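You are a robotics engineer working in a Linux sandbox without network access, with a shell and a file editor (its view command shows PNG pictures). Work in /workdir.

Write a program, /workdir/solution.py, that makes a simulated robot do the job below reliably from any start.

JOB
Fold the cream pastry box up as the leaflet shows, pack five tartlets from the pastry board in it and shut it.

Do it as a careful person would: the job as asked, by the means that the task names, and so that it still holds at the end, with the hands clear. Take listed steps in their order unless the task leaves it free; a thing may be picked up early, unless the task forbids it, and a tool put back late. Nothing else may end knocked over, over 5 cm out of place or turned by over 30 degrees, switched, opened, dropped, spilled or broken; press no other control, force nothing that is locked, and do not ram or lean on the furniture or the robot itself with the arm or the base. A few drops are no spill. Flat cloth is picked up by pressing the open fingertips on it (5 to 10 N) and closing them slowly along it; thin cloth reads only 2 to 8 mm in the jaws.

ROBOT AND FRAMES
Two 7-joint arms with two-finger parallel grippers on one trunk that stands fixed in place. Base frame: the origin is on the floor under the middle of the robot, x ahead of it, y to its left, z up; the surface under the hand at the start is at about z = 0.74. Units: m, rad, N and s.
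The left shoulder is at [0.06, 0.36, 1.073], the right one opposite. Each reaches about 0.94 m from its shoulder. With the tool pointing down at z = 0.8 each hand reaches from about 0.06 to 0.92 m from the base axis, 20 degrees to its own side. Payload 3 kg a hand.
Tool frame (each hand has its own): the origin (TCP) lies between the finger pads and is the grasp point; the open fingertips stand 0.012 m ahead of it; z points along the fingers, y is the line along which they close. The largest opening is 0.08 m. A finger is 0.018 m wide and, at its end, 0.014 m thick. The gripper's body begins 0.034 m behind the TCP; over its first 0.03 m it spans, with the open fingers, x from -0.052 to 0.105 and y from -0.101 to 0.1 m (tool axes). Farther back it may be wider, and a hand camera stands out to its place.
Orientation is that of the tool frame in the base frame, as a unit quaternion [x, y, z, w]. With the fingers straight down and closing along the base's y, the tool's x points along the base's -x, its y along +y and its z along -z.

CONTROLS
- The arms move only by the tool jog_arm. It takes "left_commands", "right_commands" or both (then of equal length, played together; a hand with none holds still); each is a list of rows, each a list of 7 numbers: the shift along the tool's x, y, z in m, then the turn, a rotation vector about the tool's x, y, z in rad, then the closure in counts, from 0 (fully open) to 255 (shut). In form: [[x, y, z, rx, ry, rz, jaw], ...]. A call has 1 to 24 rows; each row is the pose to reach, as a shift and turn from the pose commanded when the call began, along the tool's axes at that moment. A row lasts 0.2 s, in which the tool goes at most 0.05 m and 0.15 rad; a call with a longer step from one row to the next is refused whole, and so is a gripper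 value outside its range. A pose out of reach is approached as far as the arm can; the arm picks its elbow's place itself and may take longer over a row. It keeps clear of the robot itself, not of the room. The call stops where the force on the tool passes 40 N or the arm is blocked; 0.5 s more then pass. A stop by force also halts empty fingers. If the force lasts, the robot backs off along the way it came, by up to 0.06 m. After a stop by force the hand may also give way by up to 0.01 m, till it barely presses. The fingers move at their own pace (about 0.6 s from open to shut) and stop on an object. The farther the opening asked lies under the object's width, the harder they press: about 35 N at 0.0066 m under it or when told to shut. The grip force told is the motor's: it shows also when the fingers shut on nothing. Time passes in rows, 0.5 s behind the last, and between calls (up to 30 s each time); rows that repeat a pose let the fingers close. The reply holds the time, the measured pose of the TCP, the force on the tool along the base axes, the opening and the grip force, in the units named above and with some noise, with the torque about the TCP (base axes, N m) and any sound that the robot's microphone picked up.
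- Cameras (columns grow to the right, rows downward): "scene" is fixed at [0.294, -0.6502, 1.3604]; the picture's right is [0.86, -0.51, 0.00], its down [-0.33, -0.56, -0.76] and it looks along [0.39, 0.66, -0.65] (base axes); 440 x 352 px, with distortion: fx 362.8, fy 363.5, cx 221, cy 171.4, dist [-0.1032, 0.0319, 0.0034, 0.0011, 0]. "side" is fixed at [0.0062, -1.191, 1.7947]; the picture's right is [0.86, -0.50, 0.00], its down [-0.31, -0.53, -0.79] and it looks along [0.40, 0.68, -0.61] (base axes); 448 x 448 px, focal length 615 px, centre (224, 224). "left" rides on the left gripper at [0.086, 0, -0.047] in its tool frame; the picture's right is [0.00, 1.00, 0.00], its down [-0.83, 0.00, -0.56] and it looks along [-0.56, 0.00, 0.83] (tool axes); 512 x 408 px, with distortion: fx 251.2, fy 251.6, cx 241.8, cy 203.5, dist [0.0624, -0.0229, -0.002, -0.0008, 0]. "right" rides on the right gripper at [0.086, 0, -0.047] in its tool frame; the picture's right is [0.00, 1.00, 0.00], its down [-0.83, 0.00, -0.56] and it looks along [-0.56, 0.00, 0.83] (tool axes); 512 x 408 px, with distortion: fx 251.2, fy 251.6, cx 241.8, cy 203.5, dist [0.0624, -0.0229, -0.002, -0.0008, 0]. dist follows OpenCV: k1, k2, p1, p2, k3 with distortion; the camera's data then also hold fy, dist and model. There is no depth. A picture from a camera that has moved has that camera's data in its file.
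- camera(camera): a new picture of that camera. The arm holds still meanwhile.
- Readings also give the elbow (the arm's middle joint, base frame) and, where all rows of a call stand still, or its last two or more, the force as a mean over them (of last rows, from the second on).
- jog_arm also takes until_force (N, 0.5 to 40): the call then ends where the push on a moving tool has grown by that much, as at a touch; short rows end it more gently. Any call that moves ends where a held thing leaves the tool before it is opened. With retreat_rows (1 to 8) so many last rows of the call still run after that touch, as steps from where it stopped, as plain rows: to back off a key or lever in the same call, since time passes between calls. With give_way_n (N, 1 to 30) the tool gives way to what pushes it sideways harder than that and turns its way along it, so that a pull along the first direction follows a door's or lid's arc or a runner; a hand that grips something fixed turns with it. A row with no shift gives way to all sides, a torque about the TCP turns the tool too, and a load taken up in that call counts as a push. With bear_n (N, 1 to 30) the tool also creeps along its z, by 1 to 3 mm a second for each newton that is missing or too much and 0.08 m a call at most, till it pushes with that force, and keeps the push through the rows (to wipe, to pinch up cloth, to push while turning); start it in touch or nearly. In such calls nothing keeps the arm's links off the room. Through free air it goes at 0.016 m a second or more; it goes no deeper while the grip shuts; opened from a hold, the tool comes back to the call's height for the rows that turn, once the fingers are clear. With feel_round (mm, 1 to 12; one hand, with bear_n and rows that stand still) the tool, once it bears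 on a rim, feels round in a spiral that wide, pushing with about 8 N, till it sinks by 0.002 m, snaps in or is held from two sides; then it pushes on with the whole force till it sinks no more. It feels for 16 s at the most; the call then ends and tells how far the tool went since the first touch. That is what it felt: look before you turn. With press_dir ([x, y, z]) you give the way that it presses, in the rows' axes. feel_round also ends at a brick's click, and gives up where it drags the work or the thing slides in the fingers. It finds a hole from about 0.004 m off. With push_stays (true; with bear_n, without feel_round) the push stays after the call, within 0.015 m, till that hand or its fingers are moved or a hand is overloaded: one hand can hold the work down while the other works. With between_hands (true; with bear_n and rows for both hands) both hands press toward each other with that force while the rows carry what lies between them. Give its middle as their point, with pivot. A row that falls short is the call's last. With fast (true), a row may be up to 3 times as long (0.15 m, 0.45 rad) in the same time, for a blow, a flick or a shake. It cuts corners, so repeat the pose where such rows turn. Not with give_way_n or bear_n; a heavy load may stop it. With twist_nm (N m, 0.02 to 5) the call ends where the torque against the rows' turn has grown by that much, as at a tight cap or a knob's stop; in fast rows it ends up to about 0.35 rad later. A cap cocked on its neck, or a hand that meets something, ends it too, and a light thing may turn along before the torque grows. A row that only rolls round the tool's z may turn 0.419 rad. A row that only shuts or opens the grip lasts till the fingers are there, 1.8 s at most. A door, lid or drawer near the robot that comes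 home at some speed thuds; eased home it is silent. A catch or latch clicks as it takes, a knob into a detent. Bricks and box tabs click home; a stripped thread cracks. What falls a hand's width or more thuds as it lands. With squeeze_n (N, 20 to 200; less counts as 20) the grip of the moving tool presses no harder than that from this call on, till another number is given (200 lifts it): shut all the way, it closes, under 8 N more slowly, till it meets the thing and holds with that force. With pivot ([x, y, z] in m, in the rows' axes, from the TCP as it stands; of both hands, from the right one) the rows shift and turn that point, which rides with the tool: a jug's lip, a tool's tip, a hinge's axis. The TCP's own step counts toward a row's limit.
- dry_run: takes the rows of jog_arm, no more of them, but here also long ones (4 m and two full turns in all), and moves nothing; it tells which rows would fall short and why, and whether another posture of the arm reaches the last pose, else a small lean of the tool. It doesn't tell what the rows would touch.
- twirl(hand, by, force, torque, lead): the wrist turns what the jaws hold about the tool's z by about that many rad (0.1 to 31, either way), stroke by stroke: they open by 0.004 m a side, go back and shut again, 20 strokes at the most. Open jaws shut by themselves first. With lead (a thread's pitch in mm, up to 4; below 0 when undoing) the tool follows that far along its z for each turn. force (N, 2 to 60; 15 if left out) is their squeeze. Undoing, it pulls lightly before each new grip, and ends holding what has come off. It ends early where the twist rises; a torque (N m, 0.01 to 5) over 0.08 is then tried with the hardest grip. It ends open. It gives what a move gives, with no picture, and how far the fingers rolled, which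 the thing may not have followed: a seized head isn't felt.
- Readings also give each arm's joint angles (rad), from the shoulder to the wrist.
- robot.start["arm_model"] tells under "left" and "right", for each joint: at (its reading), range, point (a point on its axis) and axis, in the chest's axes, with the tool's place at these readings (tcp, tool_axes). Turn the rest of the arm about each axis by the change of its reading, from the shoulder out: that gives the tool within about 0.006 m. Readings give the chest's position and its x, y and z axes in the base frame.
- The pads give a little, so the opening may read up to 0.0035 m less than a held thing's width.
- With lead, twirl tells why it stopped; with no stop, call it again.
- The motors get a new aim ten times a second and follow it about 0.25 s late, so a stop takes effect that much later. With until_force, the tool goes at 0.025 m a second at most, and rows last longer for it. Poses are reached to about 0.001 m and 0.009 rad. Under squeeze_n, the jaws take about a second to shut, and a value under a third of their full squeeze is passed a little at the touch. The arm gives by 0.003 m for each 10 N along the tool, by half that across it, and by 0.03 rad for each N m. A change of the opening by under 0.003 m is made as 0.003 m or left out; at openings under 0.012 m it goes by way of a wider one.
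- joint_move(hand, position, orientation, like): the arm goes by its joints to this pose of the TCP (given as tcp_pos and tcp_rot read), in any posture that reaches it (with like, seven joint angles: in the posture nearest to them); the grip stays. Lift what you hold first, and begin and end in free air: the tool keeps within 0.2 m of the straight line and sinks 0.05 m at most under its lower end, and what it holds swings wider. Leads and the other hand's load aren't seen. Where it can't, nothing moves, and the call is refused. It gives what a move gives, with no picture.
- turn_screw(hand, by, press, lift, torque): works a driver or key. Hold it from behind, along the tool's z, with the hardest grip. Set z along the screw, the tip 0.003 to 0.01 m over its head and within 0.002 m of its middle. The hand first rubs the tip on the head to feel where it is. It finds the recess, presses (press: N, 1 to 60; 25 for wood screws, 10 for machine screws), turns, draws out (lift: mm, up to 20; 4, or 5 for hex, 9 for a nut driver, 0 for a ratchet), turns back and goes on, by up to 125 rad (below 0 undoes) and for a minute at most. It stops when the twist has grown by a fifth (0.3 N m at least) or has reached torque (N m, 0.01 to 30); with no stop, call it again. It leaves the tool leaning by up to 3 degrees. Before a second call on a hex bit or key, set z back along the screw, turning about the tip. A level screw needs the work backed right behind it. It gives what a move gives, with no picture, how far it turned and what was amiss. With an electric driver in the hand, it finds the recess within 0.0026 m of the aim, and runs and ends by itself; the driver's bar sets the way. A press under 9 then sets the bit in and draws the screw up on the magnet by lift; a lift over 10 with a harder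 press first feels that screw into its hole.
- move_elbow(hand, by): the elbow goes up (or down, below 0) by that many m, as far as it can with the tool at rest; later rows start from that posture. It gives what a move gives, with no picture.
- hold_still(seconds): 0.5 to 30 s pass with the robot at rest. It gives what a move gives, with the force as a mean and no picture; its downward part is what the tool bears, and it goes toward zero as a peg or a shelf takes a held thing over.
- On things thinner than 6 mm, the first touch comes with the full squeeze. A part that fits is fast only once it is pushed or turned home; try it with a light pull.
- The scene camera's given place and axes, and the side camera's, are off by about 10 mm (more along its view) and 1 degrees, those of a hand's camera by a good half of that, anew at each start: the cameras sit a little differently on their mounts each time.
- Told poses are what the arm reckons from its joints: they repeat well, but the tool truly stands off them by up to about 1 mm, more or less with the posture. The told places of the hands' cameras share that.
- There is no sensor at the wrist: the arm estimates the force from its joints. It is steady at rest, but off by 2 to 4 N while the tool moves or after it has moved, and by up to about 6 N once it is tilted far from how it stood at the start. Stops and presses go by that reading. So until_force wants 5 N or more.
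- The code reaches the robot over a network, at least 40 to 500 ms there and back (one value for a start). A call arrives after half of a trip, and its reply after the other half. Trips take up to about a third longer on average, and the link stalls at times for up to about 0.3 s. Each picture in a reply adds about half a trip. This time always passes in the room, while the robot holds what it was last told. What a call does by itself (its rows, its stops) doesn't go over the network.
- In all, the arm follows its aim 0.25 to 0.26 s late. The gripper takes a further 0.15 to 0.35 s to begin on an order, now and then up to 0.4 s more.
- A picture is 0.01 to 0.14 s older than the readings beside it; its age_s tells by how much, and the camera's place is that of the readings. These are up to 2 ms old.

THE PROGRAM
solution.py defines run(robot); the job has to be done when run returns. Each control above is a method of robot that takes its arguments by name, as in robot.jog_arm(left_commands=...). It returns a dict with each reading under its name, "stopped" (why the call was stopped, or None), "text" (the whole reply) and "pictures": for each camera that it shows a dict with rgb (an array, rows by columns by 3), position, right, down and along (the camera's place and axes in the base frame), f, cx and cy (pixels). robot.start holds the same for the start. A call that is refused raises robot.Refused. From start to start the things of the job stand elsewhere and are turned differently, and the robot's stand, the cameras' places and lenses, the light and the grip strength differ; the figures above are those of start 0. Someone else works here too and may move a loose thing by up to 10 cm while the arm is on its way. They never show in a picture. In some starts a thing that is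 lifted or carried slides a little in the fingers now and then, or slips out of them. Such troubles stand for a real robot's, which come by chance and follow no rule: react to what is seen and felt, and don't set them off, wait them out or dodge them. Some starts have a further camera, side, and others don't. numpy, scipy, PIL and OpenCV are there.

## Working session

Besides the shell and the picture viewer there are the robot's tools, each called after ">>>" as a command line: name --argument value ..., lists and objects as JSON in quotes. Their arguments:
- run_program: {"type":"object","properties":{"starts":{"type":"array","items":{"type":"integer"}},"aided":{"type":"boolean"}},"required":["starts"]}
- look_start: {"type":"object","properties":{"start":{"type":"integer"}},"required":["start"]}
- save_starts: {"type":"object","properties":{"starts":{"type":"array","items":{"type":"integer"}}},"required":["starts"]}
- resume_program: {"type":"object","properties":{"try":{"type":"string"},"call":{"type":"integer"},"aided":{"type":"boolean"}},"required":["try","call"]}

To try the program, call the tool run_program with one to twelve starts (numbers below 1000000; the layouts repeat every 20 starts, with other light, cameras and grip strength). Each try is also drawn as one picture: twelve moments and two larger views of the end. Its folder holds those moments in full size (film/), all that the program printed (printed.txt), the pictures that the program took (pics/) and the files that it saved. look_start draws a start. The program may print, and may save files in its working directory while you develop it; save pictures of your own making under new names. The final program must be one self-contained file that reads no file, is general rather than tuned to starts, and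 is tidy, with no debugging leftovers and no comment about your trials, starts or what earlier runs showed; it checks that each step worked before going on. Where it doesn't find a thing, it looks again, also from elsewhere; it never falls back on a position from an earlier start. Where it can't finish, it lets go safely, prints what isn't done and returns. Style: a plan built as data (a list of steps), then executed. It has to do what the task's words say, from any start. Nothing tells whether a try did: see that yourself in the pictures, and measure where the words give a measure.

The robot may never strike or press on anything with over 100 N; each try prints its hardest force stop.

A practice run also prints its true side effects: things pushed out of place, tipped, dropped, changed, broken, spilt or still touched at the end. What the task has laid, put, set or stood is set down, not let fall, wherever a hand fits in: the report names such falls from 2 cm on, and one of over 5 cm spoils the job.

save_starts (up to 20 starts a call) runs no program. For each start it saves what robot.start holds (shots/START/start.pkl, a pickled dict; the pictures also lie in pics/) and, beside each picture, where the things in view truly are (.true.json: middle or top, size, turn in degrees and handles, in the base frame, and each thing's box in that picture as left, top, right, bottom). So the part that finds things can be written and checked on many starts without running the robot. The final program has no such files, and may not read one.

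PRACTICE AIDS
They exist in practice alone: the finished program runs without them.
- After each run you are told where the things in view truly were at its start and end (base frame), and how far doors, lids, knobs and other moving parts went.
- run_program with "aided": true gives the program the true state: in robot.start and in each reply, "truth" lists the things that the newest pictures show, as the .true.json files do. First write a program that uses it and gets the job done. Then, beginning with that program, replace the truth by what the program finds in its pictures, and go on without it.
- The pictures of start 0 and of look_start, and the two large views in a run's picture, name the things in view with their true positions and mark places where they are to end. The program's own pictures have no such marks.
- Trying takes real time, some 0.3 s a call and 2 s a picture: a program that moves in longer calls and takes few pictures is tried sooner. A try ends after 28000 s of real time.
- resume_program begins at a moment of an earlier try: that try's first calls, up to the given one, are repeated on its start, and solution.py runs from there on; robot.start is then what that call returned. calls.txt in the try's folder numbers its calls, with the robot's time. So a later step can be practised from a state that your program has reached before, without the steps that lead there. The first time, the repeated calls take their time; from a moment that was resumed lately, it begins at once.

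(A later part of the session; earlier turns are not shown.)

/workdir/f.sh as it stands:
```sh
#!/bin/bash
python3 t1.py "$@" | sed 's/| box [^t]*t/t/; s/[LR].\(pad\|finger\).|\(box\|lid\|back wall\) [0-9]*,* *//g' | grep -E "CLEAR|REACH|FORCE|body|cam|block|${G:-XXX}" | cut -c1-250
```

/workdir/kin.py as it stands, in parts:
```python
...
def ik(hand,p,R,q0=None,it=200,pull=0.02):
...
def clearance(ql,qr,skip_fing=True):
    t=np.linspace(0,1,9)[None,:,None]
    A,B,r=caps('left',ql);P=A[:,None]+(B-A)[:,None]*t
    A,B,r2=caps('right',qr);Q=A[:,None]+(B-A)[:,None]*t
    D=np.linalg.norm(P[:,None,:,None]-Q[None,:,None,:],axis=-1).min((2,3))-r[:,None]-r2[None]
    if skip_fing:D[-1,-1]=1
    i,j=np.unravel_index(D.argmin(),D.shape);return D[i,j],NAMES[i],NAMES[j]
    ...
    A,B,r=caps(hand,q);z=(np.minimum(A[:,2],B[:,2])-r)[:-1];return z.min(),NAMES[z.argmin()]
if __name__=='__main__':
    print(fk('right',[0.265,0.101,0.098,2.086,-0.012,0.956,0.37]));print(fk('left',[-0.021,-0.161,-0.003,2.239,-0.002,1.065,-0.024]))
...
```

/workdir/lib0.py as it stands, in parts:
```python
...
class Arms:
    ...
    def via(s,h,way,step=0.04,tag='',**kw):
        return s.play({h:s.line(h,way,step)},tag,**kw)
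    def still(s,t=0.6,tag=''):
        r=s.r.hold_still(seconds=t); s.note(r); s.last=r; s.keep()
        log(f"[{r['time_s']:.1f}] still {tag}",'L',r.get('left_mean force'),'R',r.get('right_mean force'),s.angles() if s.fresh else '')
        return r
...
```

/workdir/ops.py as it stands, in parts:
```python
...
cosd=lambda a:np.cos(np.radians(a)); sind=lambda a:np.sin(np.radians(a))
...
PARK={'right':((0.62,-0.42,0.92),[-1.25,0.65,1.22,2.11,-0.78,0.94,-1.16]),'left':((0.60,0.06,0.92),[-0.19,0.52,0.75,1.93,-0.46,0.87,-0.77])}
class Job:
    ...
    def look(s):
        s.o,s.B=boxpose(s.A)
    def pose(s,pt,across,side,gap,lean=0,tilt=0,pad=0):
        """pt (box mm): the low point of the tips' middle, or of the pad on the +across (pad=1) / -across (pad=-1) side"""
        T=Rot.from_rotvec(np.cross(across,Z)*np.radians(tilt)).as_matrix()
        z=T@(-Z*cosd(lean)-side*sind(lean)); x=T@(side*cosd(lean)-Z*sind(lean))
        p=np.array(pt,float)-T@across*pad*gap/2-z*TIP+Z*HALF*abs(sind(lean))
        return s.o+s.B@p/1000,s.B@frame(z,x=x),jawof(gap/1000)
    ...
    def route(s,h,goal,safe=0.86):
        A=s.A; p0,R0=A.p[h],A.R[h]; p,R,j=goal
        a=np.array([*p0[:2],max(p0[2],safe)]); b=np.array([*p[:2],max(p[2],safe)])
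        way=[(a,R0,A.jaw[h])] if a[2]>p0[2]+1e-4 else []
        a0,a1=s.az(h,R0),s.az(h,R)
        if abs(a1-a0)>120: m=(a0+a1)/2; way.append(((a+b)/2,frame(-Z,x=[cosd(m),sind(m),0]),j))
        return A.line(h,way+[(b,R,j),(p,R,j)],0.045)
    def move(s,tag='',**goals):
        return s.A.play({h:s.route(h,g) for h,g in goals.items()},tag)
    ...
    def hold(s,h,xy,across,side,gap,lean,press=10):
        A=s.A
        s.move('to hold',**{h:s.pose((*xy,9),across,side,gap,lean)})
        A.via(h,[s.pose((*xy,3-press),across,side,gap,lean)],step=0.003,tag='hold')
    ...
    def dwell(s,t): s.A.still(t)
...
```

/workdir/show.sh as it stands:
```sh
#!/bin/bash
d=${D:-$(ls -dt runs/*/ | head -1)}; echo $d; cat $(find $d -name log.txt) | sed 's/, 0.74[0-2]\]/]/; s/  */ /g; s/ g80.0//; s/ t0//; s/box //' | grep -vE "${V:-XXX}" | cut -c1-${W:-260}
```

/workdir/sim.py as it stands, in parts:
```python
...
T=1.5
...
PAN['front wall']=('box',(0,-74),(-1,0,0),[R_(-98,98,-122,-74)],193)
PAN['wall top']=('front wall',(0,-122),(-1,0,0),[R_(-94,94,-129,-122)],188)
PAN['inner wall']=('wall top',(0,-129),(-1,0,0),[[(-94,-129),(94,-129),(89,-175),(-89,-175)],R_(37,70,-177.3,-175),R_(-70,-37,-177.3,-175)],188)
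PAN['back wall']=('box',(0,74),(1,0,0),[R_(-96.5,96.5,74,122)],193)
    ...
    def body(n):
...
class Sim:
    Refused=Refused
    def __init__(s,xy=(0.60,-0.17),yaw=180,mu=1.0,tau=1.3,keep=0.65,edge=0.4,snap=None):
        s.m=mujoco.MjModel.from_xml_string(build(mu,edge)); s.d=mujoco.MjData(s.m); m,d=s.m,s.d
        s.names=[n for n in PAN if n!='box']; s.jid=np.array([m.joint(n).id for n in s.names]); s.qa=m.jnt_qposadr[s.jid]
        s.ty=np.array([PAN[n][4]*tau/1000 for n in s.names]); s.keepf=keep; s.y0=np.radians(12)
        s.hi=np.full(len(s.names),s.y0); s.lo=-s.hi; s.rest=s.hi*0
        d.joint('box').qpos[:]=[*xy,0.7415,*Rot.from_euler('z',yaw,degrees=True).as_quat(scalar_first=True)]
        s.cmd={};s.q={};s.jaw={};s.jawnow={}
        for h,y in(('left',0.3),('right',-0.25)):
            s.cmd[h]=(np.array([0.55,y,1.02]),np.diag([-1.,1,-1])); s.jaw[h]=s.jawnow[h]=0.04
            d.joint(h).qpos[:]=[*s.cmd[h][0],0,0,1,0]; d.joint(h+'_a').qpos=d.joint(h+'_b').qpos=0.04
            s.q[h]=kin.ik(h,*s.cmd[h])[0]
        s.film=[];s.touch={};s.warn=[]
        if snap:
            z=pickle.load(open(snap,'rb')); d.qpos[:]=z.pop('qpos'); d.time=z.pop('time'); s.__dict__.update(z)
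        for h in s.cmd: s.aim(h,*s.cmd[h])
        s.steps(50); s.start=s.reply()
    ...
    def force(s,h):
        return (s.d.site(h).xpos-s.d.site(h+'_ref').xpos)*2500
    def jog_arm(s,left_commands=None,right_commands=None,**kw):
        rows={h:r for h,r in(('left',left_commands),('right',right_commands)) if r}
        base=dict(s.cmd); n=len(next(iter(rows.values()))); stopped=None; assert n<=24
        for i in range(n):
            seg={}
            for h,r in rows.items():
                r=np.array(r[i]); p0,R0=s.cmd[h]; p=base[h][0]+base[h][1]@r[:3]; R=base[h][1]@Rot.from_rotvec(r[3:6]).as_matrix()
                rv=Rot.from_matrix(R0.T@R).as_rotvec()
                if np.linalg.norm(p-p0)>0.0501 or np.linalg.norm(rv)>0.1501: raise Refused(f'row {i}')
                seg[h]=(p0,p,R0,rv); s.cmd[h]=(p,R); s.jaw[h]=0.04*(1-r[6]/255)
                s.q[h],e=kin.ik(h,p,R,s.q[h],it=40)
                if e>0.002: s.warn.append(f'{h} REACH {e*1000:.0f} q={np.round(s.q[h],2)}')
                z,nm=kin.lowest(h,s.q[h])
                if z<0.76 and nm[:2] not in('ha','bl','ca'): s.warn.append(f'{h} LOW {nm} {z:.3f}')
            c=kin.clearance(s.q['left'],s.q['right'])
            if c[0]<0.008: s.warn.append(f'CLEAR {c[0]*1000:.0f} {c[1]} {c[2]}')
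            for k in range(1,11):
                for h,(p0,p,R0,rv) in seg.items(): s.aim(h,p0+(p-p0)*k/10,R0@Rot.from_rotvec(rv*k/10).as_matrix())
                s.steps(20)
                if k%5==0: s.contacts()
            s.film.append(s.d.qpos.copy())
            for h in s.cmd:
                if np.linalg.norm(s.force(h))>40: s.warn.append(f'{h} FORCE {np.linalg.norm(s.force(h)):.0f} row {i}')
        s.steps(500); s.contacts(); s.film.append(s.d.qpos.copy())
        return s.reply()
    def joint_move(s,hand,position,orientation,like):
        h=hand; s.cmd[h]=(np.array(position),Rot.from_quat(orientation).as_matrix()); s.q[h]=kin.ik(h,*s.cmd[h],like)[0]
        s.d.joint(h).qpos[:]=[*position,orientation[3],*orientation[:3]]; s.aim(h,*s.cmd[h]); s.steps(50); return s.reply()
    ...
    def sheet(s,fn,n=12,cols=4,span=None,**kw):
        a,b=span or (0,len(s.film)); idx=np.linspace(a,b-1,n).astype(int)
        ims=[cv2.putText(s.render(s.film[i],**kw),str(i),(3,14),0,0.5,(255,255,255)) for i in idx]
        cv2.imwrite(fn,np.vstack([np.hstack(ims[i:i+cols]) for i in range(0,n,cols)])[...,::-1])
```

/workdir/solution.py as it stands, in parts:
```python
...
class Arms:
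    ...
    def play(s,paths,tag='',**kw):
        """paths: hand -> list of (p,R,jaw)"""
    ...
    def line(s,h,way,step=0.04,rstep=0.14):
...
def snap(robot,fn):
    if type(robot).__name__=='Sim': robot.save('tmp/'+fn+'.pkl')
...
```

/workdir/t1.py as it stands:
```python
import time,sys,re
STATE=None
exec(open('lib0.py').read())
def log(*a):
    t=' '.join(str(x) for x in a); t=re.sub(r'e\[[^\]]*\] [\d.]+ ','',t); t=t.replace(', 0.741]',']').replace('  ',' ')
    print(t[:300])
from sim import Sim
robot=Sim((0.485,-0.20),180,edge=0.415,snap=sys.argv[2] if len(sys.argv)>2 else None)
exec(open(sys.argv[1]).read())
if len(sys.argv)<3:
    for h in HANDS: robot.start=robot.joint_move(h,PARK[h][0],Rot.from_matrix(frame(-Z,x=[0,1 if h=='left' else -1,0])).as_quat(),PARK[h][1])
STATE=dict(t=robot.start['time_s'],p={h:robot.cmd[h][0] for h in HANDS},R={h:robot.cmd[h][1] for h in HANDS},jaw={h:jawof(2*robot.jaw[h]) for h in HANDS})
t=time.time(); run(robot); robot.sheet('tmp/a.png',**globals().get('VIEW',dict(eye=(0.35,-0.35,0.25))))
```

```bash
cd /workdir && ls runs/027_start0 runs/036_start0 tmp; f=$(find runs/027_start0 -name '*.py' | head -1); echo $f; [ -n "$f" ] && sed -n '/^X=np/,$p' $f | sed -n '/def crack/,$p' | head -90; D=runs/027_start0/ ./show.sh | tail -62 | cut -c1-210
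```

```text
runs/027_start0:
calls.txt
film
film.png
log.txt
printed.txt
solution.py
state.txt

runs/036_start0:
calls.txt
film
film.png
log.txt
printed.txt
solution.py
state.txt

tmp:
a.png
b.png
e_sides_ears.py
ears.pkl
frontup.pkl
lay.py
ops_old.py
ov.py
s0_left.png
s0_right.png
s0_scene.png
s0_side.png
scenes.png
sides.pkl
runs/027_start0/solution.py
    def crack(s,h,name,hinge,u,side,L,give=4.3,top=25,lean=0):
        A=s.A; hinge=np.array([*hinge,0.])
        at=lambda r,z:s.pose(hinge+u*r+Z*z,u,side,80,lean,-2.5,pad=1)
        s.move('to edge',**{h:at(L+8,8)})
        for z in (-1.2,-2,0.8,-1.2,-2):
            s.look(); d,e=s.seat(h,at,u,L,z,give)
            A.via(h,[at(L*cosd(t)-d-min(1,t/10)+max(0,t-25)/8,L*sind(t)-e[2]) for t in np.linspace(0,top,int(L/8)+3)[1:]],tag=f'arc{top}')
            held=(s.err(h)-e)@u
            if held>1.2: s.dwell(1)
            A.via(h,[at(L+6,L*sind(top)-8),at(L+8,8)],step=0.01,tag='release')
            if held>1.2: return True
        raise SystemExit
    def raise_panel(s,h,name,hinge,u,side,L,lean=20,give=4,top=50,gap=80,over=False):
        A=s.A; hinge=np.array([*hinge,0.]); s.look(); rest=0 if over else s.angle(name,8)
        at=lambda r,z:s.pose(hinge+u*r+Z*z,u,side,gap,lean,-12 if over else -2.5,pad=1)
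        (s.move('to edge',**{h:at(L+8,8)}) if over else A.via(h,[at(L+8,8)],tag='regrip')); z=-6 if over else max(2.5,L*sind(rest)-7)
        d,e=s.seat(h,at,u,L*cosd(rest),z,give)
        A.via(h,[at(L*cosd(t)-d*np.clip((60-t)/35,0.25,1),z+L*(sind(t)-sind(rest))-e[2]) for t in np.linspace(rest,top,int(L/8)+3)[1:]],tag=f'arc{top}')
        s.look()
    def push_panel(s,h,hinge,u,side,L,start,end,lean=20):
        A=s.A; hinge=np.array([*hinge,0.]); r=L-9; s.look()
        at=lambda r,z:s.pose(hinge+u*r+Z*z,u,side,80,lean,-2.5,pad=1)
        s.move('to push',**{h:at(L+4,L*sind(start)+4)})
        A.via(h,[at(L+3,L*sind(start)-11)]+[at(L*cosd(t)+1.5-max(0,60-t)/10,L*sind(t)-9) if t<=90 else at(r*cosd(t)+1.5*sind(t),1.5+r*sind(t)-1.5*cosd(t)) for t in np.linspace(start,end,int((end-start)/6))],step=0.008,tag=f'push{end}')
        s.dwell(6)
        A.via(h,[at(r*cosd(end)+8,r*sind(end)+10),at(4,L+2),at(22,L+14)],step=0.012,tag='off')
    def sides(s):
        A=s.A; s.look(); s.hold('left',(0,-40),X,-Y,80,22,12)
        for sx in (1,-1):
            n='right side' if sx>0 else 'left side'
            s.brace('left',X*sx,6 if sx>0 else 9)
            if sx<0: s.crack('right',n,(96.5*sx,22),X*sx,Y,48,lean=3)
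            s.raise_panel('right',n,(96.5*sx,22),X*sx,Y,48,10,top=72,over=sx>0); s.dwell(3)
            A.via(h:='right',[(A.p[h]+s.B@X*sx*0.03,),(A.p[h]+s.B@X*sx*0.03+Z*0.03,)],step=0.012,tag='release')
        s.move(right=s.pose((0,60,120),X,Y,80,20)); s.lift('left'); s.look(); s.hold('left',(0,-108),X,-Y,80,20,10)
        for sx in (-1,1): s.push_panel('right',(96.5*sx,-20),X*sx,Y,48,36,139,20)
    def ear(s,h,sx,sy,end=138,lean=0,z=20):
        A=s.A; u=X*sx; side=Y*sy
        at=lambda x,y,z=z:s.pose((sx*x,sy*y,z),u,side,80,lean,0,pad=1)
        def on(f):
            if f<=90: r=42+6*f/90; hx=98+2*f/90; return at(hx-r*sind(f)+1.5*cosd(f),71+r*cosd(f)+1.5*sind(f)+8.7)
            r=34+4*(f-90)/60; return at(100.5-r*sind(f)/0.98+1.5*cosd(f)-14,71+r*cosd(f)+1.5*sind(f)+8.7)
        s.look(); s.move('to ear',**{h:at(114,121.7,40)})
        A.via(h,[at(114,121.7)]+[on(f) for f in (*range(0,91,15),*np.linspace(105,end,5))],step=0.008,tag='ear sweep'); s.dwell(4)
        A.via(h,[on(f) for f in (130,110,90,70)]+[(on(70)[0]+Z*0.055,)],step=0.015,tag='ear off')
    def yaw(s): return np.degrees(np.arctan2(s.B[1,0],s.B[0,0]))%360
    def drag(s,d):
        A=s.A; h='right'; d=np.array([*d,0.]); b=s.B.T
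        s.hold(h,(b@(-d*1000*0.12))[:2],b@X,b@-Y,80,20,press=4)
        A.play({h:A.line(h,[(A.p[h]+d/0.82,)],0.006)},'drag')
        s.lift(h); s.look()
    def swing(s,a):
        A=s.A; h='right'; sx=np.sign(a); u=X*sx
        at=lambda r,z:s.pose((sx*r,215,z),u,Y,80,10,-2.5,pad=1)
        s.move('to swing',**{h:at(141,10)})
        A.via(h,[at(140,4),at(139,1.3),at(132,1.3)],step=0.003,tag='in')
        c=s.o+s.B@np.array([0,-0.04,0]); p,R=A.p[h],A.R[h]
        A.play({h:[(c+rz(t)@(p-c),rz(t)@R,0) for t in np.linspace(0,a,int(abs(a)/2)+2)[1:]]},'swing')
        A.via(h,[(A.p[h]+rz(a)@s.B@u*0.005,),(A.p[h]+rz(a)@s.B@u*0.005+Z*0.02,)],step=0.01,tag='off'); s.look()
    def place(s,goal=(0.60,-0.205)):
        for k in range(8):
            d=np.array(goal)-s.o[:2]; a=180-s.yaw(); n=np.linalg.norm(d); log('place',d,a)
            if n>(0.012 if abs(a)<3 else 0.03): s.drag(d*min(1,0.16/n))
            elif abs(a)>=3: s.swing(np.clip(a,-35,35))
            else: break
        s.move(right=s.park('right'))
    def front_up(s):
        A=s.A; h='left'; s.look()
        s.hold('right',(0,36),X,Y,80,2,10)
        s.crack(h,'front wall',(0,-74),-Y,X,101,give=2.8,top=36)
        s.raise_panel(h,'front wall',(0,-74),-Y,X,101,0,give=2.5,top=54,gap=40); s.dwell(3)
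        A.via(h,[s.pose((0,-185,66),-Y,X,40,0,-2.5,pad=1),s.pose((0,-185,90),-Y,X,40,0,-2.5,pad=1)],step=0.012,tag='release')
        at=lambda y,z,l=22:s.pose((0,y-8.7*cosd(l),z-17*sind(l)),X,-Y,40,l)
        s.move('turn',**{h:at(-182,75)})
        way=[at(-178,36)]+[at(-74-(92*cosd(t)+1.5*sind(t))-(6 if t<60 else 0)*(60-t)/30,1.5+92*sind(t),22+max(0,t-50)/4) for t in np.linspace(23,90,9)]
        A.via(h,way,step=0.012,tag='wall up')
        A.via(h,[at(-72+41*sind(t)-1.5*cosd(t)+t/8,52+41*cosd(t)+t/6,32) for t in np.linspace(10,90,9)],step=0.008,tag='roll'); s.dwell(4)
        A.via(h,[at(-40,100,32),at(-80,115,32),at(-120,115)],step=0.012,tag='off')
    def tuck(s):
        A=s.A; h='left'; s.lift('right'); s.move(right=s.pose((0,125,100),X,Y,80,15)); s.look(); s.hold('right',(0,125),X,Y,80,15,7); s.look()
        at=lambda y,z,yo:s.pose((0,y,z),Y,X,y-yo,0,0,pad=1)
        s.move('to tuck',**{h:at(-135,100,-145)})
        A.via(h,[at(-130,80,-140),at(-95,82,-115),at(-70,78,-100),at(-52,66,-96),at(-42,54,-92)],step=0.008,tag='over')
        for w in((-40,42,-86),(-42,32,-80),(-47,22,-77),(-54,14,-76),(-60,12,-76),(-64,12,-75.5),(-66,12,-75)):
            A.via(h,[at(*w)]*2,step=0.004,tag=f'tuck{w}')

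def run(robot):
    J=Job(robot); A=J.A
    J.place((0.53,-0.205)); J.sides()
    J.ear('right',1,1); J.ear('right',-1,1)
runs/027_start0/
state restored
place [-0.07437148 0.0010014 ] 0.6999554770480074
[37.0] to hold r: e[0.1 0.6 1. ] 0.4 F[ 0.4 2.8 -0.5] | [0.604, -0.206] 179.0 
[38.5] hold r: e[0. 0.2 4. ] 0.1 F[-0.8 0.6 10.6] | [0.604, -0.206] 179.0 
[42.3] drag r: e[1.8 0.1 4.1] 0.1 F[ 4. -0.7 10.3] g79.5 | [0.527, -0.202] -177.0 
[43.5] lift r: e[-0.6 -0.5 0.2] 0.4 F[1.7 0.6 0. ] | [0.526, -0.202] -177.0 
place [ 0.00415115 -0.0030477 ] -2.9555643950933757
[46.0] r: e[-1. 0.4 0.7] 0.2 F[0.3 1. 1.4] | [0.526, -0.202] -177.0 
[48.4] to hold l: e[ 1. -0.6 -0.2] 0.2 F[-0.5 0. 3.8] | [0.526, -0.202] -177.0 
[50.2] hold l: e[ 1.4 -1.2 12. ] 0.3 F[-5.8 3.9 22.4] | [0.526, -0.202] -177.0 
[51.3] brace l: e[ 6.6 -0.6 12.1] 0.6 F[ 4.9 3.9 20.6] g79.8 | [0.526, -0.202] -177.0 
[54.4] to edge r: e[-0.7 0.4 -1.1] 0.5 F[0.2 1. 1.6] | [0.525, -0.202] -177.0 
[56.8] in r: e[-3.8 0.4 -0.9] 0.1 F[-12.1 -1.5 2.1] | [0.525, -0.202] -177.0 
[57.6] in+ r: e[-5. 0.3 -0.9] 0.3 F[-12.8 -1.2 2.7] | [0.525, -0.202] -177.0 
[59.9] arc72 r: e[-2.1 0.5 -1.1] 0.4 F[-4.4 -0.7 0.8] | [0.526, -0.202] -177.0 RS=71
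[63.5] still L [4.65, 3.85, 20.04] R [-4.03, -0.39, 0.69] [0.526, -0.202] -177.0 RS=71
[65.3] release r: e[-0.4 0.3 -0.4] 0.4 F[1.3 0.2 3. ] | [0.526, -0.202] -177.0 RS=38
[66.6] brace l: e[-0.4 -2. 11.9] 0.4 F[-7.9 7.3 24.2] | [0.528, -0.203] -177.0 RS=38
[69.2] to edge r: e[-0.6 0.3 0.9] 0.3 F[-0.7 0.2 1.5] | [0.529, -0.203] -177.0 RS=38
[71.4] in r: e[4.4 0.2 3.2] 0.9 F[13.2 0.2 4.6] | [0.528, -0.203] -177.0 RS=38
[73.6] arc25 r: e[ 3.6 -1.3 2.1] 0.9 F[11.7 -1.2 2. ] | [0.527, -0.204] -178.0 LS=26 RS=38
[75.2] still L [-8.54, 2.31, 22.57] R [11.59, -1.24, 2.1] [0.527, -0.204] -178.0 LS=27 RS=38
[76.5] release r: e[-0.9 0.3 1. ] 0.4 F[-0.6 0.6 1.4] | [0.527, -0.204] -178.0 LS=9 RS=38
[77.3] regrip r: e[-0.4 1.3 1.7] 0.2 F[0.1 0.9 1.5] | [0.527, -0.204] -178.0 LS=9 RS=38
[79.5] in r: e[3.8 0.4 2.8] 0.9 F[13.1 2.5 3.1] | [0.527, -0.204] -178.0 LS=12 RS=38
[81.8] arc72 r: e[0.4 0.2 1.6] 0.6 F[3.9 1.4 1.8] | [0.527, -0.204] -178.0 LS=74 RS=38
[85.4] still L [-8.1, 1.63, 22.25] R [3.64, 1.0, 2.16] [0.527, -0.204] -178.0 LS=74 RS=38
[87.2] release r: e[-1.2 0.6 1.1] 0.4 F[-0.8 0.9 -1. ] | [0.527, -0.204] -178.0 LS=40 RS=38
[88.8] r: e[-0.9 1.1 0.8] 0.4 F[0.5 1.5 1. ] | [0.527, -0.204] -178.0 LS=40 RS=38
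[90.1] lift l: e[1.6 0.2 0.5] 0.2 F[-0.8 0.5 1.5] | [0.528, -0.202] -177.0 LS=40 RS=38
[92.5] to hold l: e[0.4 0.2 0.2] 0.1 F[-1.1 0.5 0.8] | [0.528, -0.202] -177.0 LS=40 RS=38
[94.3] hold l: e[ 1.5 -0.3 10. ] 0.1 F[-3.8 5.3 20.8] | [0.528, -0.202] -178.0 LS=40 RS=38
[96.9] to push r: e[-0.4 -0.2 0.5] 0.6 F[0.1 2.3 1.2] | [0.528, -0.202] -178.0 LS=40 RS=38
[101.5] push139 r: e[ 1.2 -0.7 1. ] 0.6 F[3.4 0.9 5.8] | [0.528, -0.203] -178.0 LFE=-1 LS=135 RS=38
[108.1] still L [-3.44, 4.4, 20.66] R [2.66, 0.59, 5.6] [0.528, -0.203] -178.0 LBE=-2 LFE=-2 LS=136 RS=38
[110.0] off r: e[-1.3 0. 0.1] 0.1 F[0.9 0.2 0.7] | [0.528, -0.203] -178.0 LBE=-1 LFE=-1 LS=80 RS=38
[113.0] to push r: e[-0.7 -0.4 -0.6] 0.4 F[0.7 1. 1.5] | [0.528, -0.203] -178.0 LFE=-1 LS=80 RS=38
[117.6] push139 r: e[-1.8 -0.1 1.1] 0.2 F[-4.2 0.5 3.7] | [0.529, -0.203] -177.0 LFE=-1 LS=80 RFE=-1 RS=135
[124.2] still L [-0.46, 4.34, 20.52] R [-3.7, 0.6, 3.1] [0.529, -0.203] -177.0 LFE=-1 LS=80 RBE=-2 RFE=-2 RS=136
[126.0] off r: e[-1.1 0.1 -0. ] 0.4 F[0.1 1.4 0.7] | [0.529, -0.203] -177.0 LFE=-1 LS=80 RBE=-1 RFE=-1 RS=79
[128.2] to ear r: e[-0.1 -0.5 0.3] 0.5 F[-1.1 0.4 -0.2] | [0.529, -0.203] -177.0 LFE=-1 RBE=-1 RFE=-1
[133.4] ear sweep r: e[-0.4 0.1 0.4] 0.3 F[-0.9 -0.6 4.3] | [0.529, -0.203] -177.0 LBE=-1 LFE=-1 RBE=147 RFE=-1 RS=83
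[138.1] still L [-0.28, 3.92, 20.87] R [-0.96, -0.33, 4.14] [0.529, -0.203] -177.0 LBE=-1 LFE=-1 RBE=147 RFE=-1 RS=83
[141.2] ear off r: e[0.1 0.4 0.6] 0.5 F[-0.2 0.1 0.4] | [0.529, -0.203] -177.0 LBE=-1 LFE=-1 RBE=85 RFE=-1
[143.1] to ear r: e[-0.2 1. 0.9] 0.4 F[-0.5 1.6 1.5] | [0.529, -0.203] -177.0 LBE=-1 LFE=-1 RFE=-1
[148.3] ear sweep r: e[-0.1 0.3 0.5] 0.5 F[-0.9 -1. 0.8] | [0.529, -0.203] -177.0 LBE=140 LFE=-1 LS=77 RBE=85 RFE=-1
[152.9] still L [0.03, 3.8, 20.82] R [-0.93, -0.88, 0.88] [0.529, -0.203] -177.0 LBE=140 LFE=-1 LS=77 RBE=85 RFE=-1
[155.4] ear off r: e[-0. 0.3 0.8] 0.5 F[0.7 1.2 1.7] | [0.529, -0.203] -177.0 LBE=80 LFE=-1 RBE=85 RFE=-1
[157.4] l: e[ 0.7 -0.1 0.8] 0.2 F[-0.3 -0.3 -0.6] r: e[0.1 0.6 0.1] 0.4 F[-1.2 2. 1. ] g80.0 | [0.528, -0.203] -177.0 LBE=80 LFE=-1 RBE=85 RFE=-1
[158.8] to hold r: e[-0.2 0.5 0.2] 0.2 F[-0.4 -0.3 0.8] | [0.528, -0.203] -177.0 LBE=80 RBE=85
[160.5] hold r: e[1. 0.1 6.9] 0.4 F[-4.3 -1.9 20.9] | [0.528, -0.203] -177.0 LBE=80 RBE=85
[162.1] to ear l: e[-0.2 -0.1 0.2] 0.2 F[-0.6 0.7 0.8] | [0.528, -0.203] -177.0 LBE=80 RBE=85 RFE=-1 RS=79
[167.3] ear sweep l: e[0.9 0.6 0.8] 0.1 F[0.3 1.7 2.5] | [0.528, -0.203] -177.0 LBE=80 RBE=85 RFE=136 RS=82
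[171.9] still L [0.31, 1.8, 2.76] R [-3.45, -1.95, 21.61] [0.528, -0.203] -177.0 LBE=80 RBE=85 RFE=138 RS=82
[174.3] ear off l: e[0.9 0.3 1. ] 0.1 F[0. 1.3 0.2] | [0.528, -0.203] -177.0 LBE=80 LFE=-1 RBE=85 RFE=79
[176.3] to ear l: e[0.3 0.1 0. ] 0.3 F[-0.9 1. -0.4] | [0.528, -0.203] -177.0 LBE=80 LFE=-1 LS=74 RBE=85
[181.6] ear sweep l: e[1. 0.4 0.5] 0.2 F[-0.6 0.6 0.4] | [0.528, -0.203] -177.0 LBE=80 LFE=132 LS=80 RBE=85 RFE=80
[186.2] still L [-0.75, 0.47, -0.06] R [-3.35, -1.91, 21.47] [0.528, -0.203] -177.0 LBE=80 LFE=132 LS=79 RBE=85 RFE=79
[188.6] ear off l: e[1. 0.6 1.2] 0.3 F[-1.2 2.1 -0.8] | [0.528, -0.203] -177.0 LBE=80 LFE=76 RBE=85 RFE=68
[189.9] lift r: e[ 0.5 0.5 -0.6] 0.3 F[ 1. -0.6 -1.1] | [0.528, -0.203] -177.0 LBE=80 LFE=76 RBE=85 RFE=68
[193.3] r: e[-0.5 0.5 0.1] 0.1 F[-0.7 0.7 0.8] l: e[1.1 0.1 0.2] 0.5 F[-2.2 -0.3 0.7] g80.0 | [0.528, -0.203] -177.0 LBE=80 LFE=76 LS=78 RBE=85 RS=79
```

```bash
cd /workdir && cp ops.py tmp/ops_ramp.py && python3 - <<'E'
import re
s=open('sim.py').read()
s=s.replace("edge=0.4,snap=None):","edge=0.4,snap=None,rests=None,fast=False):")
s=s.replace("        s.cmd={};s.q={};","""        s.fast=fast
        sh=lambda n:''.join(w[0] for w in n.split()).upper() if ' ' in n else n
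        for i,n in enumerate(s.names):
            v=(rests or {}); s.rest[i]=d.qpos[s.qa[i]]=np.radians(v.get(sh(n),v.get(sh(n)[1:],0)))
        s.cmd={};s.q={};""")
s=s.replace("                s.q[h],e=kin.ik(h,p,R,s.q[h],it=40)","                if s.fast: continue\n                s.q[h],e=kin.ik(h,p,R,s.q[h],it=40)")
s=s.replace("c=kin.clearance(s.q['left'],s.q['right'])","c=(1,) if s.fast else kin.clearance(s.q['left'],s.q['right'])")
open('sim.py','w').write(s)
E
cat > tk.py <<'E'
"""tuck study on my model"""
import sys,time,numpy as np
STATE=None
exec(open('lib0.py').read())
OUT=[]
def log(*a): OUT.append(' '.join(str(x) for x in a))
from sim import Sim
exec(open('ops.py').read())
def setup(S=79,E=76,FW=35,mu=1,keep=0.65,tau=1.3):
    r=Sim((0.60,-0.2),180,rests=dict(S=S,FE=E,BE=80,FW=FW,WT=3),fast=True,mu=mu,keep=keep,tau=tau)
    J=Job(r); A=J.A
    def put(h,g):
        r.joint_move(h,g[0],Rot.from_matrix(g[1]).as_quat(),PARK[h][1]); A.p[h],A.R[h],A.jaw[h]=g; r.jaw[h]=r.jawnow[h]=0.04*(1-g[2]/255)
    return r,J,put
def ang(r):
    g=lambda n:np.degrees(r.d.joint(n).qpos[0])
    return np.array([g(n) for n in('front wall','wall top','inner wall','right front ear','left front ear','right side')])
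def trial(path,dy=0,dz=0,verbose=False,**kw):
    r,J,put=setup(**kw); A=J.A
    put('right',J.pose((0,125,4),X,Y,80,15)); A.via('right',[J.pose((0,125,-4),X,Y,80,15)],step=0.003)
    at=lambda y,z,gap,t=0:J.pose((0,y+dy,z+dz),Y,X,gap,0,t,pad=1)
    put('left',at(*path[0])); worst=0; ear=0
    for w in path[1:]:
        if len(w)==1: A.still(w[0]); continue
        A.via('left',[at(*w)],step=0.005); a=ang(r); f=r.force('left'); worst=max(worst,np.linalg.norm(f)); ear=max(ear,a[3],a[4])
        if verbose: print(w,np.round(a).astype(int),int(a[:3].sum()),np.round(J.B.T@f,0),r.d.body('box').xpos.round(4)[1],OUT[-1].split('{')[-1][:110].replace('R.pada|lid','').replace('R.padb|lid',''))
    return r,ang(r),worst,ear
if __name__=='__main__':
    exec(open(sys.argv[1]).read())
E
cat > x.py <<'E'
P=[(-185,50,12,20),(-160,50,12,20),(-135,70,12,20),(-110,84,12,15),(-95,88,12,10),(1,),(-82,84,12,5),(-72,76,14),(-62,66,20),(-54,56,30),(1,),(-48,48,42),(-45,40,42),(-45,32,38),(-48,24,32),(-54,18,24),(-60,16,17),(-64,15,12),(-66,15,9),(-66,15,40),(-66,80,40)]
t=time.time(); r,a,w,e=trial(P,verbose=True); print(time.time()-t)
r.sheet('tmp/a.png',eye=(0.13,0.10,0.17),at=(0,-0.08,0.05),span=(5,len(r.film)))
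E
python3 tk.py x.py
```

```text
(-160, 50, 12, 20) [39  6  3 76 76 79] 48 [-0. -1.  0.] -0.2  9,  9, L.fingerb|inner wall 1}
(-135, 70, 12, 20) [50 13  9 78 78 78] 71 [-0. -1.  0.] -0.2001 L.fingerb|inner wall 1,  9,  9}
(-110, 84, 12, 15) [59 18 13 81 81 77] 90 [-0. -1.  1.] -0.2002 L.fingerb|inner wall 2,  9,  9}
(-95, 88, 12, 10) [67 22 15 83 83 77] 103 [-0. -2.  1.] -0.2003 L.fingerb|inner wall 2,  9,  9}
(-82, 84, 12, 5) [75 26 18 86 86 76] 119 [-0. -2.  1.] -0.2003 L.fingerb|inner wall 2,  9,  9}
(-72, 76, 14) [80 33 24 87 87 77] 136 [-0. -2.  2.] -0.2003 L.fingerb|inner wall 3,  9,  9}
(-62, 66, 20) [82 42 33 89 89 80] 158 [ 0. -2.  3.] -0.2004 L.fingerb|inner wall 4,  9,  9}
(-54, 56, 30) [87 50 40 92 92 83] 176 [ 0. -2.  4.] -0.2004 L.fingerb|inner wall 4,  9,  9}
(-48, 48, 42) [86 59 47 90 90 85] 191 [ 0. -1.  6.] -0.2004 L.fingerb|inner wall 4,  9,  9, L.padb|inner wall 6}
(-45, 40, 42) [90 66 51 95 95 87] 207 [ 0. -1.  7.] -0.2004 L.padb|inner wall 6,  9,  9}
(-45, 32, 38) [89 74 56 92 92 88] 219 [ 0. -1.  7.] -0.2004 L.padb|inner wall 6,  9,  9}
(-48, 24, 32) [87 81 63 90 90 89] 230 [0. 1. 6.] -0.2004 L.padb|inner wall 5,  9,  9}
(-54, 18, 24) [88 86 71 90 90 89] 244 [0. 3. 6.] -0.2004 L.pada|front wall 7, L.padb|inner wall 7,  9,  9}
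(-60, 16, 17) [88 88 79 90 90 90] 254 [0. 3. 5.] -0.2004 L.pada|front wall 6, L.padb|inner wall 7,  9,  9}
(-64, 15, 12) [88 84 86 90 90 89] 258 [-0.  5.  7.] -0.2003 L.pada|front wall 10, L.padb|inner wall 14,  9,  9}
(-66, 15, 9) [88 81 92 90 90 89] 260 [-0.  4.  7.] -0.2003 L.pada|front wall 13, L.padb|inner wall 17,  9,  9}
(-66, 15, 40) [88 82 90 90 90 89] 259 [-0.  9. -0.] -0.1994 L.padb|inner wall 10,  9,  9}
(-66, 80, 40) [ 89  77 102  90  90  89] 267 [ -0.  20. -11.] -0.198 L.padb|inner wall 23,  9,  9}
4.6355140209198
```

```bash
cd /workdir && python3 - <<'E'
s=open('ops.py').read()
old=open('runs/027_start0/solution.py').read()
cut=lambda t,a,b:t[t.index('    def '+a):t.index('    def '+b)]
s=s.replace(cut(s,'ramp','yaw'),cut(old,'sides','yaw'))
s=s[:s.index('    def front_up')]+'''    def pinch(s,h,sx,y,side,lean=15,z=28):
        A=s.A; s.look(); at=lambda z,g:s.pose((96.5*sx,y,z),X,side,g,lean)
        s.move('to pinch',**{h:at(70,44)})
        A.via(h,[at(z,44)],step=0.015,tag='down'); A.play({h:[at(z,g) for g in(30,20,12,0)]+[at(z,0)]*2},'pinch')
        return at
    def front_up(s):
        A=s.A; h='left'; grip=s.pinch('right',1,25,Y); up=26
        at=lambda x,t,dz=0:s.pose((x,-74-80*cosd(t)-8.7*min(1,t/10),80*sind(t)-8+dz),X,-Y,80,10,-33,pad=1)
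        A.play({'right':A.line('right',[(grip(28+up,0)[0]-s.B@X*0.002,)],0.008),h:s.route(h,at(110,0,45))},'tip up')
        A.via(h,[at(110,0,up-8),at(86,0,up-8),at(86,0,up)],step=0.008,tag='hook')
        A.play({'right':A.line('right',[grip(28,0)],0.005),h:A.line(h,[at(86,t) for t in np.linspace(22,74,8)],0.008)},'raise'); s.dwell(3)
        A.via(h,[at(86,48),at(114,44),at(114,44,40)],step=0.012,tag='release')
        A.via('right',[grip(28,30)]*3+[grip(75,30)],step=0.02,tag='let go')
    def tuck(s):
        A=s.A; h='left'; s.look()
        at=lambda y,z,gap,t=0:s.pose((0,y,z),Y,X,gap,0,t,pad=1)
        s.move('to tuck',left=at(-190,48,12,20),right=s.pose((0,135,80),X,Y,80,15)); s.hold('right',(0,135),X,Y,80,15,7); s.look()
        for w in((-160,48,12,20),(-135,70,12,20),(-110,84,12,15),(-95,88,12,10),(-82,84,12,5),(-72,76,14),(-62,66,20),(-54,56,30),(-48,48,42),(-45,40,42),(-45,32,38),(-48,24,32),(-54,17,24),(-60,14,17),(-64,12,12),(-66,12,9)):
            A.via(h,[at(*w)]*2,step=0.005,tag=f'tuck{w}')
        A.via(h,[at(-50,12,40)]*3,step=0.005,tag='open'); A.via(h,[at(-50,80,40)],step=0.02,tag='up')
'''
open('ops.py','w').write(s)
t=open('t1.py').read()
t=t.replace("robot=Sim((0.485,-0.20),180,edge=0.415,snap=sys.argv[2] if len(sys.argv)>2 else None)","""import os
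arg=sys.argv[2] if len(sys.argv)>2 else ''
rests={k:float(v) for k,v in(a.split('=') for a in arg.split())} if '=' in arg else None
robot=Sim((rests or {}).get('X',0.60)*np.array([1,0])+[0,(rests or {}).get('Y',-0.203)],180,edge=0.415,snap=arg if 'pkl' in arg else None,rests=rests)""").replace("if len(sys.argv)<3:","if 'pkl' not in arg:")
open('t1.py','w').write(t)
E
cat > e2.py <<'E'
exec(open('ops.py').read())
VIEW=dict(eye=(0.45,-0.05,0.12),at=(0,-0.07,0.05))
def run(robot):
    J=Job(robot); A=J.A
    J.front_up(); J.tuck()
    snap(robot,'tucked')
E
G=. ./f.sh e2.py "S=79 FE=74 BE=82 X=0.528" | cut -c1-230
```

```text
state restored
[2.2] to pinch r: F[-0. 0. 0.] g44.0 t0 LBE=82 LFE=74 LS=79 RBE=82 RFE=74 RS=79 {}
[3.3] down r: F[-0. 0. 0.] g44.0 t0 LBE=82 LFE=74 LS=79 RBE=82 RFE=74 RS=79 {}
[5.1] pinch r: F[ 0.2 -0.  0.4] g3.0 t0 LBE=82 LFE=74 LS=79 RBE=82 RFE=74 RS=90 {R.pada|right side 8, R.padb|right side 7}
[7.0] tip up r: F[ 0.  0. -0.3] g3.0 l: F[0. 0. 0.] g80.0 t7 LBE=82 LFE=74 LLW=4 LS=79 RBE=82 RFE=74 RS=83 {R.pada|right side 8, R.padb|right side 7}
[9.3] hook l: F[ 0.1 0. -0.1] g80.0 t7 FW=1 LBE=82 LFE=74 LLW=4 LS=79 RBE=82 RFE=74 RS=83 {R.pada|right side 7, R.padb|right side 7}
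[12.7] raise r: F[ 2.3 -1.9 2.4] g3.3 l: F[-1.5 3.1 0. ] g80.1 t2 BW=2 FW=61 IW=12 LBE=82 LFE=81 LS=76 RBE=82 RFE=88 RS=88 WT=19 {R.pada|right side 12, R.padb|right side 10, L.padb|inner wall 5}
[13.3] still L [-1.5, 2.4, 0.0] R [2.3, -1.5, 1.8] box [0.53, -0.204, 0.743] 179.4 t1 BW=1 FW=63 IW=9 LBE=82 LFE=82 LS=76 RBE=82 RFE=88 RS=88 WT=16
[15.8] release l: F[-0. 0. -0.] g80.0 t0 FW=28 LBE=82 LFE=74 LS=79 RBE=82 RFE=86 RS=90 WT=3 {R.pada|right side 8, R.padb|right side 9, L.padb|inner wall 2}
[17.5] let go r: F[-0. 0. -0.] g30.0 t0 FW=28 LBE=82 LFE=74 LS=79 RBE=82 RFE=74 RS=79 WT=3 {}
[21.1] to tuck l: F[-0. -0. 0.] g12.0 r: F[ 0. -0. -0.] g80.0 t0 FW=28 LBE=82 LFE=74 LS=79 RBE=82 RFE=74 RS=79 WT=3 {}
[22.6] to hold r: F[ 0. -0. 0.] g80.0 t0 FW=28 LBE=82 LFE=74 LS=79 RBE=82 RFE=74 RS=79 WT=3 {}
[24.1] hold r: F[ 0.  0.1 17.2] g80.0 t0 FW=28 LBE=82 LFE=74 LS=79 RBE=82 RFE=74 RS=79 WT=3 {}
[26.2] tuck(-160, 48, 12, 20) l: F[0. 4.6 4.1] g11.4 t1 BW=-3 FW=11 IW=24 LBE=82 LFE=74 LS=79 lid=2 RBE=82 RFE=74 RS=79 WT=25 {L.fingerb|inner wall 8}
[28.3] tuck(-135, 70, 12, 20) l: F[0. 2.3 3.1] g11.8 t0 FW=27 IW=28 LBE=82 LFE=74 LS=79 RBE=82 RFE=74 RS=79 WT=30 {L.fingerb|inner wall 6, }
[30.2] tuck(-110, 84, 12, 15) l: F[0. 1.5 1.6] g11.8 t0 FW=42 IW=27 LBE=82 LFE=75 LS=78 RBE=82 RFE=75 RS=78 WT=30 {L.fingerb|inner wall 4, }
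[31.7] tuck(-95, 88, 12, 10) l: F[-0. -0. 0.] g12.0 t0 FW=26 IW=9 LBE=82 LFE=74 LS=79 RBE=82 RFE=74 RS=79 WT=11 {L.fingerb|inner wall 2, }
[33.0] tuck(-82, 84, 12, 5) l: F[-0. -0. -0.] g12.0 t0 FW=26 IW=9 LBE=82 LFE=74 LS=79 RBE=82 RFE=74 RS=79 WT=11 {}
[34.3] tuck(-72, 76, 14) l: F[-0. -0. -0.] g14.0 t0 FW=26 IW=9 LBE=82 LFE=74 LS=79 RBE=82 RFE=74 RS=79 WT=11 {}
[35.6] tuck(-62, 66, 20) l: F[-0. -0. -0.] g20.0 t0 FW=26 IW=9 LBE=82 LFE=74 LS=79 RBE=82 RFE=74 RS=79 WT=11 {}
[36.9] tuck(-54, 56, 30) l: F[-0. -0. -0.] g30.0 t0 FW=26 IW=9 LBE=82 LFE=74 LS=79 RBE=82 RFE=74 RS=79 WT=11 {}
[38.0] tuck(-48, 48, 42) l: F[ 0. 0. -0.] g42.0 t0 FW=26 IW=9 LBE=82 LFE=74 LS=79 RBE=82 RFE=74 RS=79 WT=11 {}
[39.0] tuck(-45, 40, 42) l: F[-0. -0. -0.] g42.0 t0 FW=26 IW=9 LBE=82 LFE=74 LS=79 RBE=82 RFE=74 RS=79 WT=11 {}
[40.1] tuck(-45, 32, 38) l: F[-0. -0. -0.] g38.0 t0 FW=26 IW=9 LBE=82 LFE=74 LS=79 RBE=82 RFE=74 RS=79 WT=11 {}
[41.2] tuck(-48, 24, 32) l: F[-0. 0. -0.] g32.0 t0 FW=26 IW=9 LBE=82 LFE=74 LS=79 RBE=82 RFE=74 RS=79 WT=11 {}
[42.3] tuck(-54, 17, 24) l: F[ 0. 0. -0.] g24.0 t0 FW=26 IW=9 LBE=82 LFE=74 LS=79 RBE=82 RFE=74 RS=79 WT=11 {}
[43.2] tuck(-60, 14, 17) l: F[0. 0. 0.] g17.0 t0 FW=26 IW=9 LBE=82 LFE=74 LS=79 RBE=82 RFE=74 RS=79 WT=11 {}
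[44.1] tuck(-64, 12, 12) l: F[0. 0. 0.1] g12.0 t0 FW=24 IW=9 LBE=82 LFE=74 LS=79 RBE=82 RFE=74 RS=79 WT=10 {}
[45.0] tuck(-66, 12, 9) l: F[-0. -0.  0.1] g9.0 t0 FW=25 IW=9 LBE=82 LFE=74 LS=79 RBE=82 RFE=74 RS=79 WT=10 {}
[46.1] open l: F[-0. -0.7 1. ] g39.9 t0 BW=-1 FW=17 IW=9 LBE=82 LFE=74 LS=79 RBE=82 RFE=74 RS=79 WT=11 {L.fingera|front wall 2, }
[47.4] up l: F[ 0. -0. -0.] g40.0 t0 FW=26 IW=9 LBE=82 LFE=74 LS=79 RBE=82 RFE=74 RS=79 WT=11 {}
```

```bash
cd /workdir && python3 - <<'E'
s=open('ops.py').read()
s=s.replace("at=lambda x,t,dz=0:s.pose((x,-74-80*cosd(t)-8.7*min(1,t/10),80*sind(t)-8+dz),X,-Y,80,10,-33,pad=1)","at=lambda x,t,dz=0:s.pose((x,-74-(80-t/9)*cosd(t)-8.7*min(1,t/10),(80-t/9)*sind(t)-8+dz),X,-Y,80,10,-33,pad=1)")
s=s.replace("np.linspace(22,74,8)],0.008)},'raise'); s.dwell(3)","np.linspace(22,94,9)],0.008)},'raise'); s.dwell(4)")
s=s.replace("[at(86,48),at(114,44),at(114,44,40)]","[at(86,70),at(86,42),at(114,40),at(114,40,40)]")
s=s.replace("left=at(-190,48,12,20)","left=at(-175,50,12,15)").replace("((-160,48,12,20),(-135,70,12,20),(-110,84,12,15),(-95,88,12,10)","((-140,52,12,15),(-125,66,12,15),(-108,80,12,15),(-95,86,12,10)")
s=s.replace("at(-50,12,40)]*3","at(-56,12,28)]*3").replace("at(-50,80,40)","at(-56,80,28)")
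open('ops.py','w').write(s)
E
G=. ./f.sh e2.py "S=79 FE=74 BE=82 X=0.528" | sed 's/[LR]BE=[0-9]* //g' | cut -c1-200 | tail -26
```

```text
[9.3] hook l: F[ 0.1 0. -0.1] g80.0 t7 FW=1 LFE=74 LLW=4 LS=79 RFE=74 RS=83 {R.pada|right side 7, R.padb|right side 7}
[13.1] raise r: F[ 2.1 -3.1 0. ] g3.2 l: F[-2.2 3.8 5. ] g79.8 t0 FW=82 IW=17 LFE=88 LS=76 RFE=89 RS=89 WT=29 {R.pada|right side 11, R.padb|right side 10, L.padb|inner wall 7}
[13.7] still L [-2.3, 2.7, 4.8] R [2.1, -2.9, 0.0] box [0.53, -0.206] 179.1 t0 FW=82 IW=15 LFE=88 LS=76 RFE=89 RS=89 WT=30
[16.8] release l: F[-0. 0. -0.] g80.0 t0 FW=42 IW=2 LFE=76 LS=79 RFE=87 RS=90 WT=11 {R.pada|right side 8, R.padb|right side 9, L.padb|inner wall 6, L.fingerb|inner wall 1}
[18.5] let go r: F[-0. -0. -0.] g30.0 t0 FW=42 IW=2 LFE=76 LS=79 RFE=76 RS=79 WT=11 {}
[22.3] to tuck l: F[-0. -0. 0.] g12.0 r: F[ 0. -0. -0.] g80.0 t0 FW=42 IW=2 LFE=76 LS=79 RFE=76 RS=79 WT=11 {}
[23.8] to hold r: F[ 0. -0. 0.] g80.0 t0 FW=42 IW=2 LFE=76 LS=79 RFE=76 RS=79 WT=11 {}
[25.3] hold r: F[ 0.  0.1 17.2] g80.0 t0 FW=42 IW=2 LFE=76 LS=79 RFE=76 RS=79 WT=11 {}
[27.6] tuck(-140, 52, 12, 15) l: F[0. 0.5 0.3] g11.9 t0 FW=49 IW=6 LFE=77 LS=77 RFE=77 RS=77 WT=16 {L.fingerb|inner wall 1}
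[29.3] tuck(-125, 66, 12, 15) l: F[0. 0.6 0.1] g11.9 t3 BW=3 FW=53 IW=8 LFE=79 LS=77 RFE=79 RS=77 WT=18 {L.fingerb|inner wall 1, }
[31.0] tuck(-108, 80, 12, 15) l: F[0. 1. 0.2] g11.8 t7 BW=6 FW=58 IW=9 LFE=80 LS=76 RFE=80 RS=76 WT=19 {L.fingerb|inner wall 1, }
[32.5] tuck(-95, 86, 12, 10) l: F[0. 1.8 0.6] g11.7 t7 BW=7 FW=68 IW=9 LFE=83 LS=76 RFE=83 RS=76 WT=20 {L.fingerb|inner wall 2, }
[33.8] tuck(-82, 84, 12, 5) l: F[0. 2.3 1. ] g11.6 t6 BW=6 FW=78 IW=11 LFE=87 LS=76 RFE=87 RS=76 WT=24 {L.fingerb|inner wall 3, }
[35.1] tuck(-72, 76, 14) l: F[0. 3.2 1.5] g13.4 t3 BW=3 FW=88 IW=14 LFE=92 LS=78 RFE=92 RS=78 WT=27 {L.fingerb|inner wall 4, }
[36.4] tuck(-62, 66, 20) l: F[0. 2.9 2.7] g19.4 t0 FW=90 IW=25 LFE=96 LS=81 RFE=96 RS=81 WT=37 {L.fingerb|inner wall 5, }
[37.7] tuck(-54, 56, 30) l: F[0. 2.3 4. ] g29.5 t0 FW=90 IW=37 LFE=97 LS=83 RFE=97 RS=83 WT=48 {L.fingerb|inner wall 5, }
[38.8] tuck(-48, 48, 42) l: F[0. 1.3 6.8] g41.8 t0 FW=89 IW=43 LFE=95 LS=85 RFE=95 RS=85 WT=58 {L.fingerb|inner wall 4, L.padb|inner wall 7}
[39.8] tuck(-45, 40, 42) l: F[0. 2. 7.4] g41.6 t0 FW=90 IW=50 LFE=95 LS=87 RFE=95 RS=87 WT=67 {L.padb|inner wall 8, }
[40.9] tuck(-45, 32, 38) l: F[0. 0.6 6.8] g37.9 t0 FW=89 IW=55 LFE=93 LS=88 RFE=93 RS=88 WT=75 {L.padb|inner wall 6, }
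[42.0] tuck(-48, 24, 32) l: F[-0. -1. 6.] g32.2 t0 FW=87 IW=63 LFE=90 LS=89 RFE=90 RS=89 WT=81 {L.padb|inner wall 6, }
[43.1] tuck(-54, 17, 24) l: F[-0. -2.6 5.7] g24.5 t0 FW=88 IW=70 LFE=90 LS=90 RFE=90 RS=90 WT=87 {L.pada|front wall 7, L.padb|inner wall 6, }
[44.0] tuck(-60, 14, 17) l: F[-0. -3.8 7.1] g18.3 t0 FW=88 IW=79 LFE=90 LS=90 RFE=90 RS=90 WT=88 {L.pada|front wall 5, L.padb|inner wall 7, }
[44.9] tuck(-64, 12, 12) l: F[-0. -5.1 11.3] g16.2 t0 FW=88 IW=86 LFE=90 LS=89 RFE=90 RS=89 WT=84 {L.pada|front wall 10, L.padb|inner wall 15, }
[45.8] tuck(-66, 12, 9) l: F[-0. -4.3 10.5] g14.3 t0 FW=88 IW=92 LFE=90 LS=89 RFE=90 RS=89 WT=81 {L.pada|front wall 13, L.padb|inner wall 17, }
[46.9] open l: F[-0. -2.8 3.7] g28.6 t0 FW=88 IW=79 LFE=90 LS=89 RFE=90 RS=89 WT=84 {L.padb|inner wall 4, }
[48.2] up l: F[ -0.1 -14.2 -8.8] g30.8 t20 BW=-3 FW=88 IW=94 LFE=90 LS=89 lid=23 RFE=90 RS=89 WT=79 {L.padb|inner wall 17, }
```

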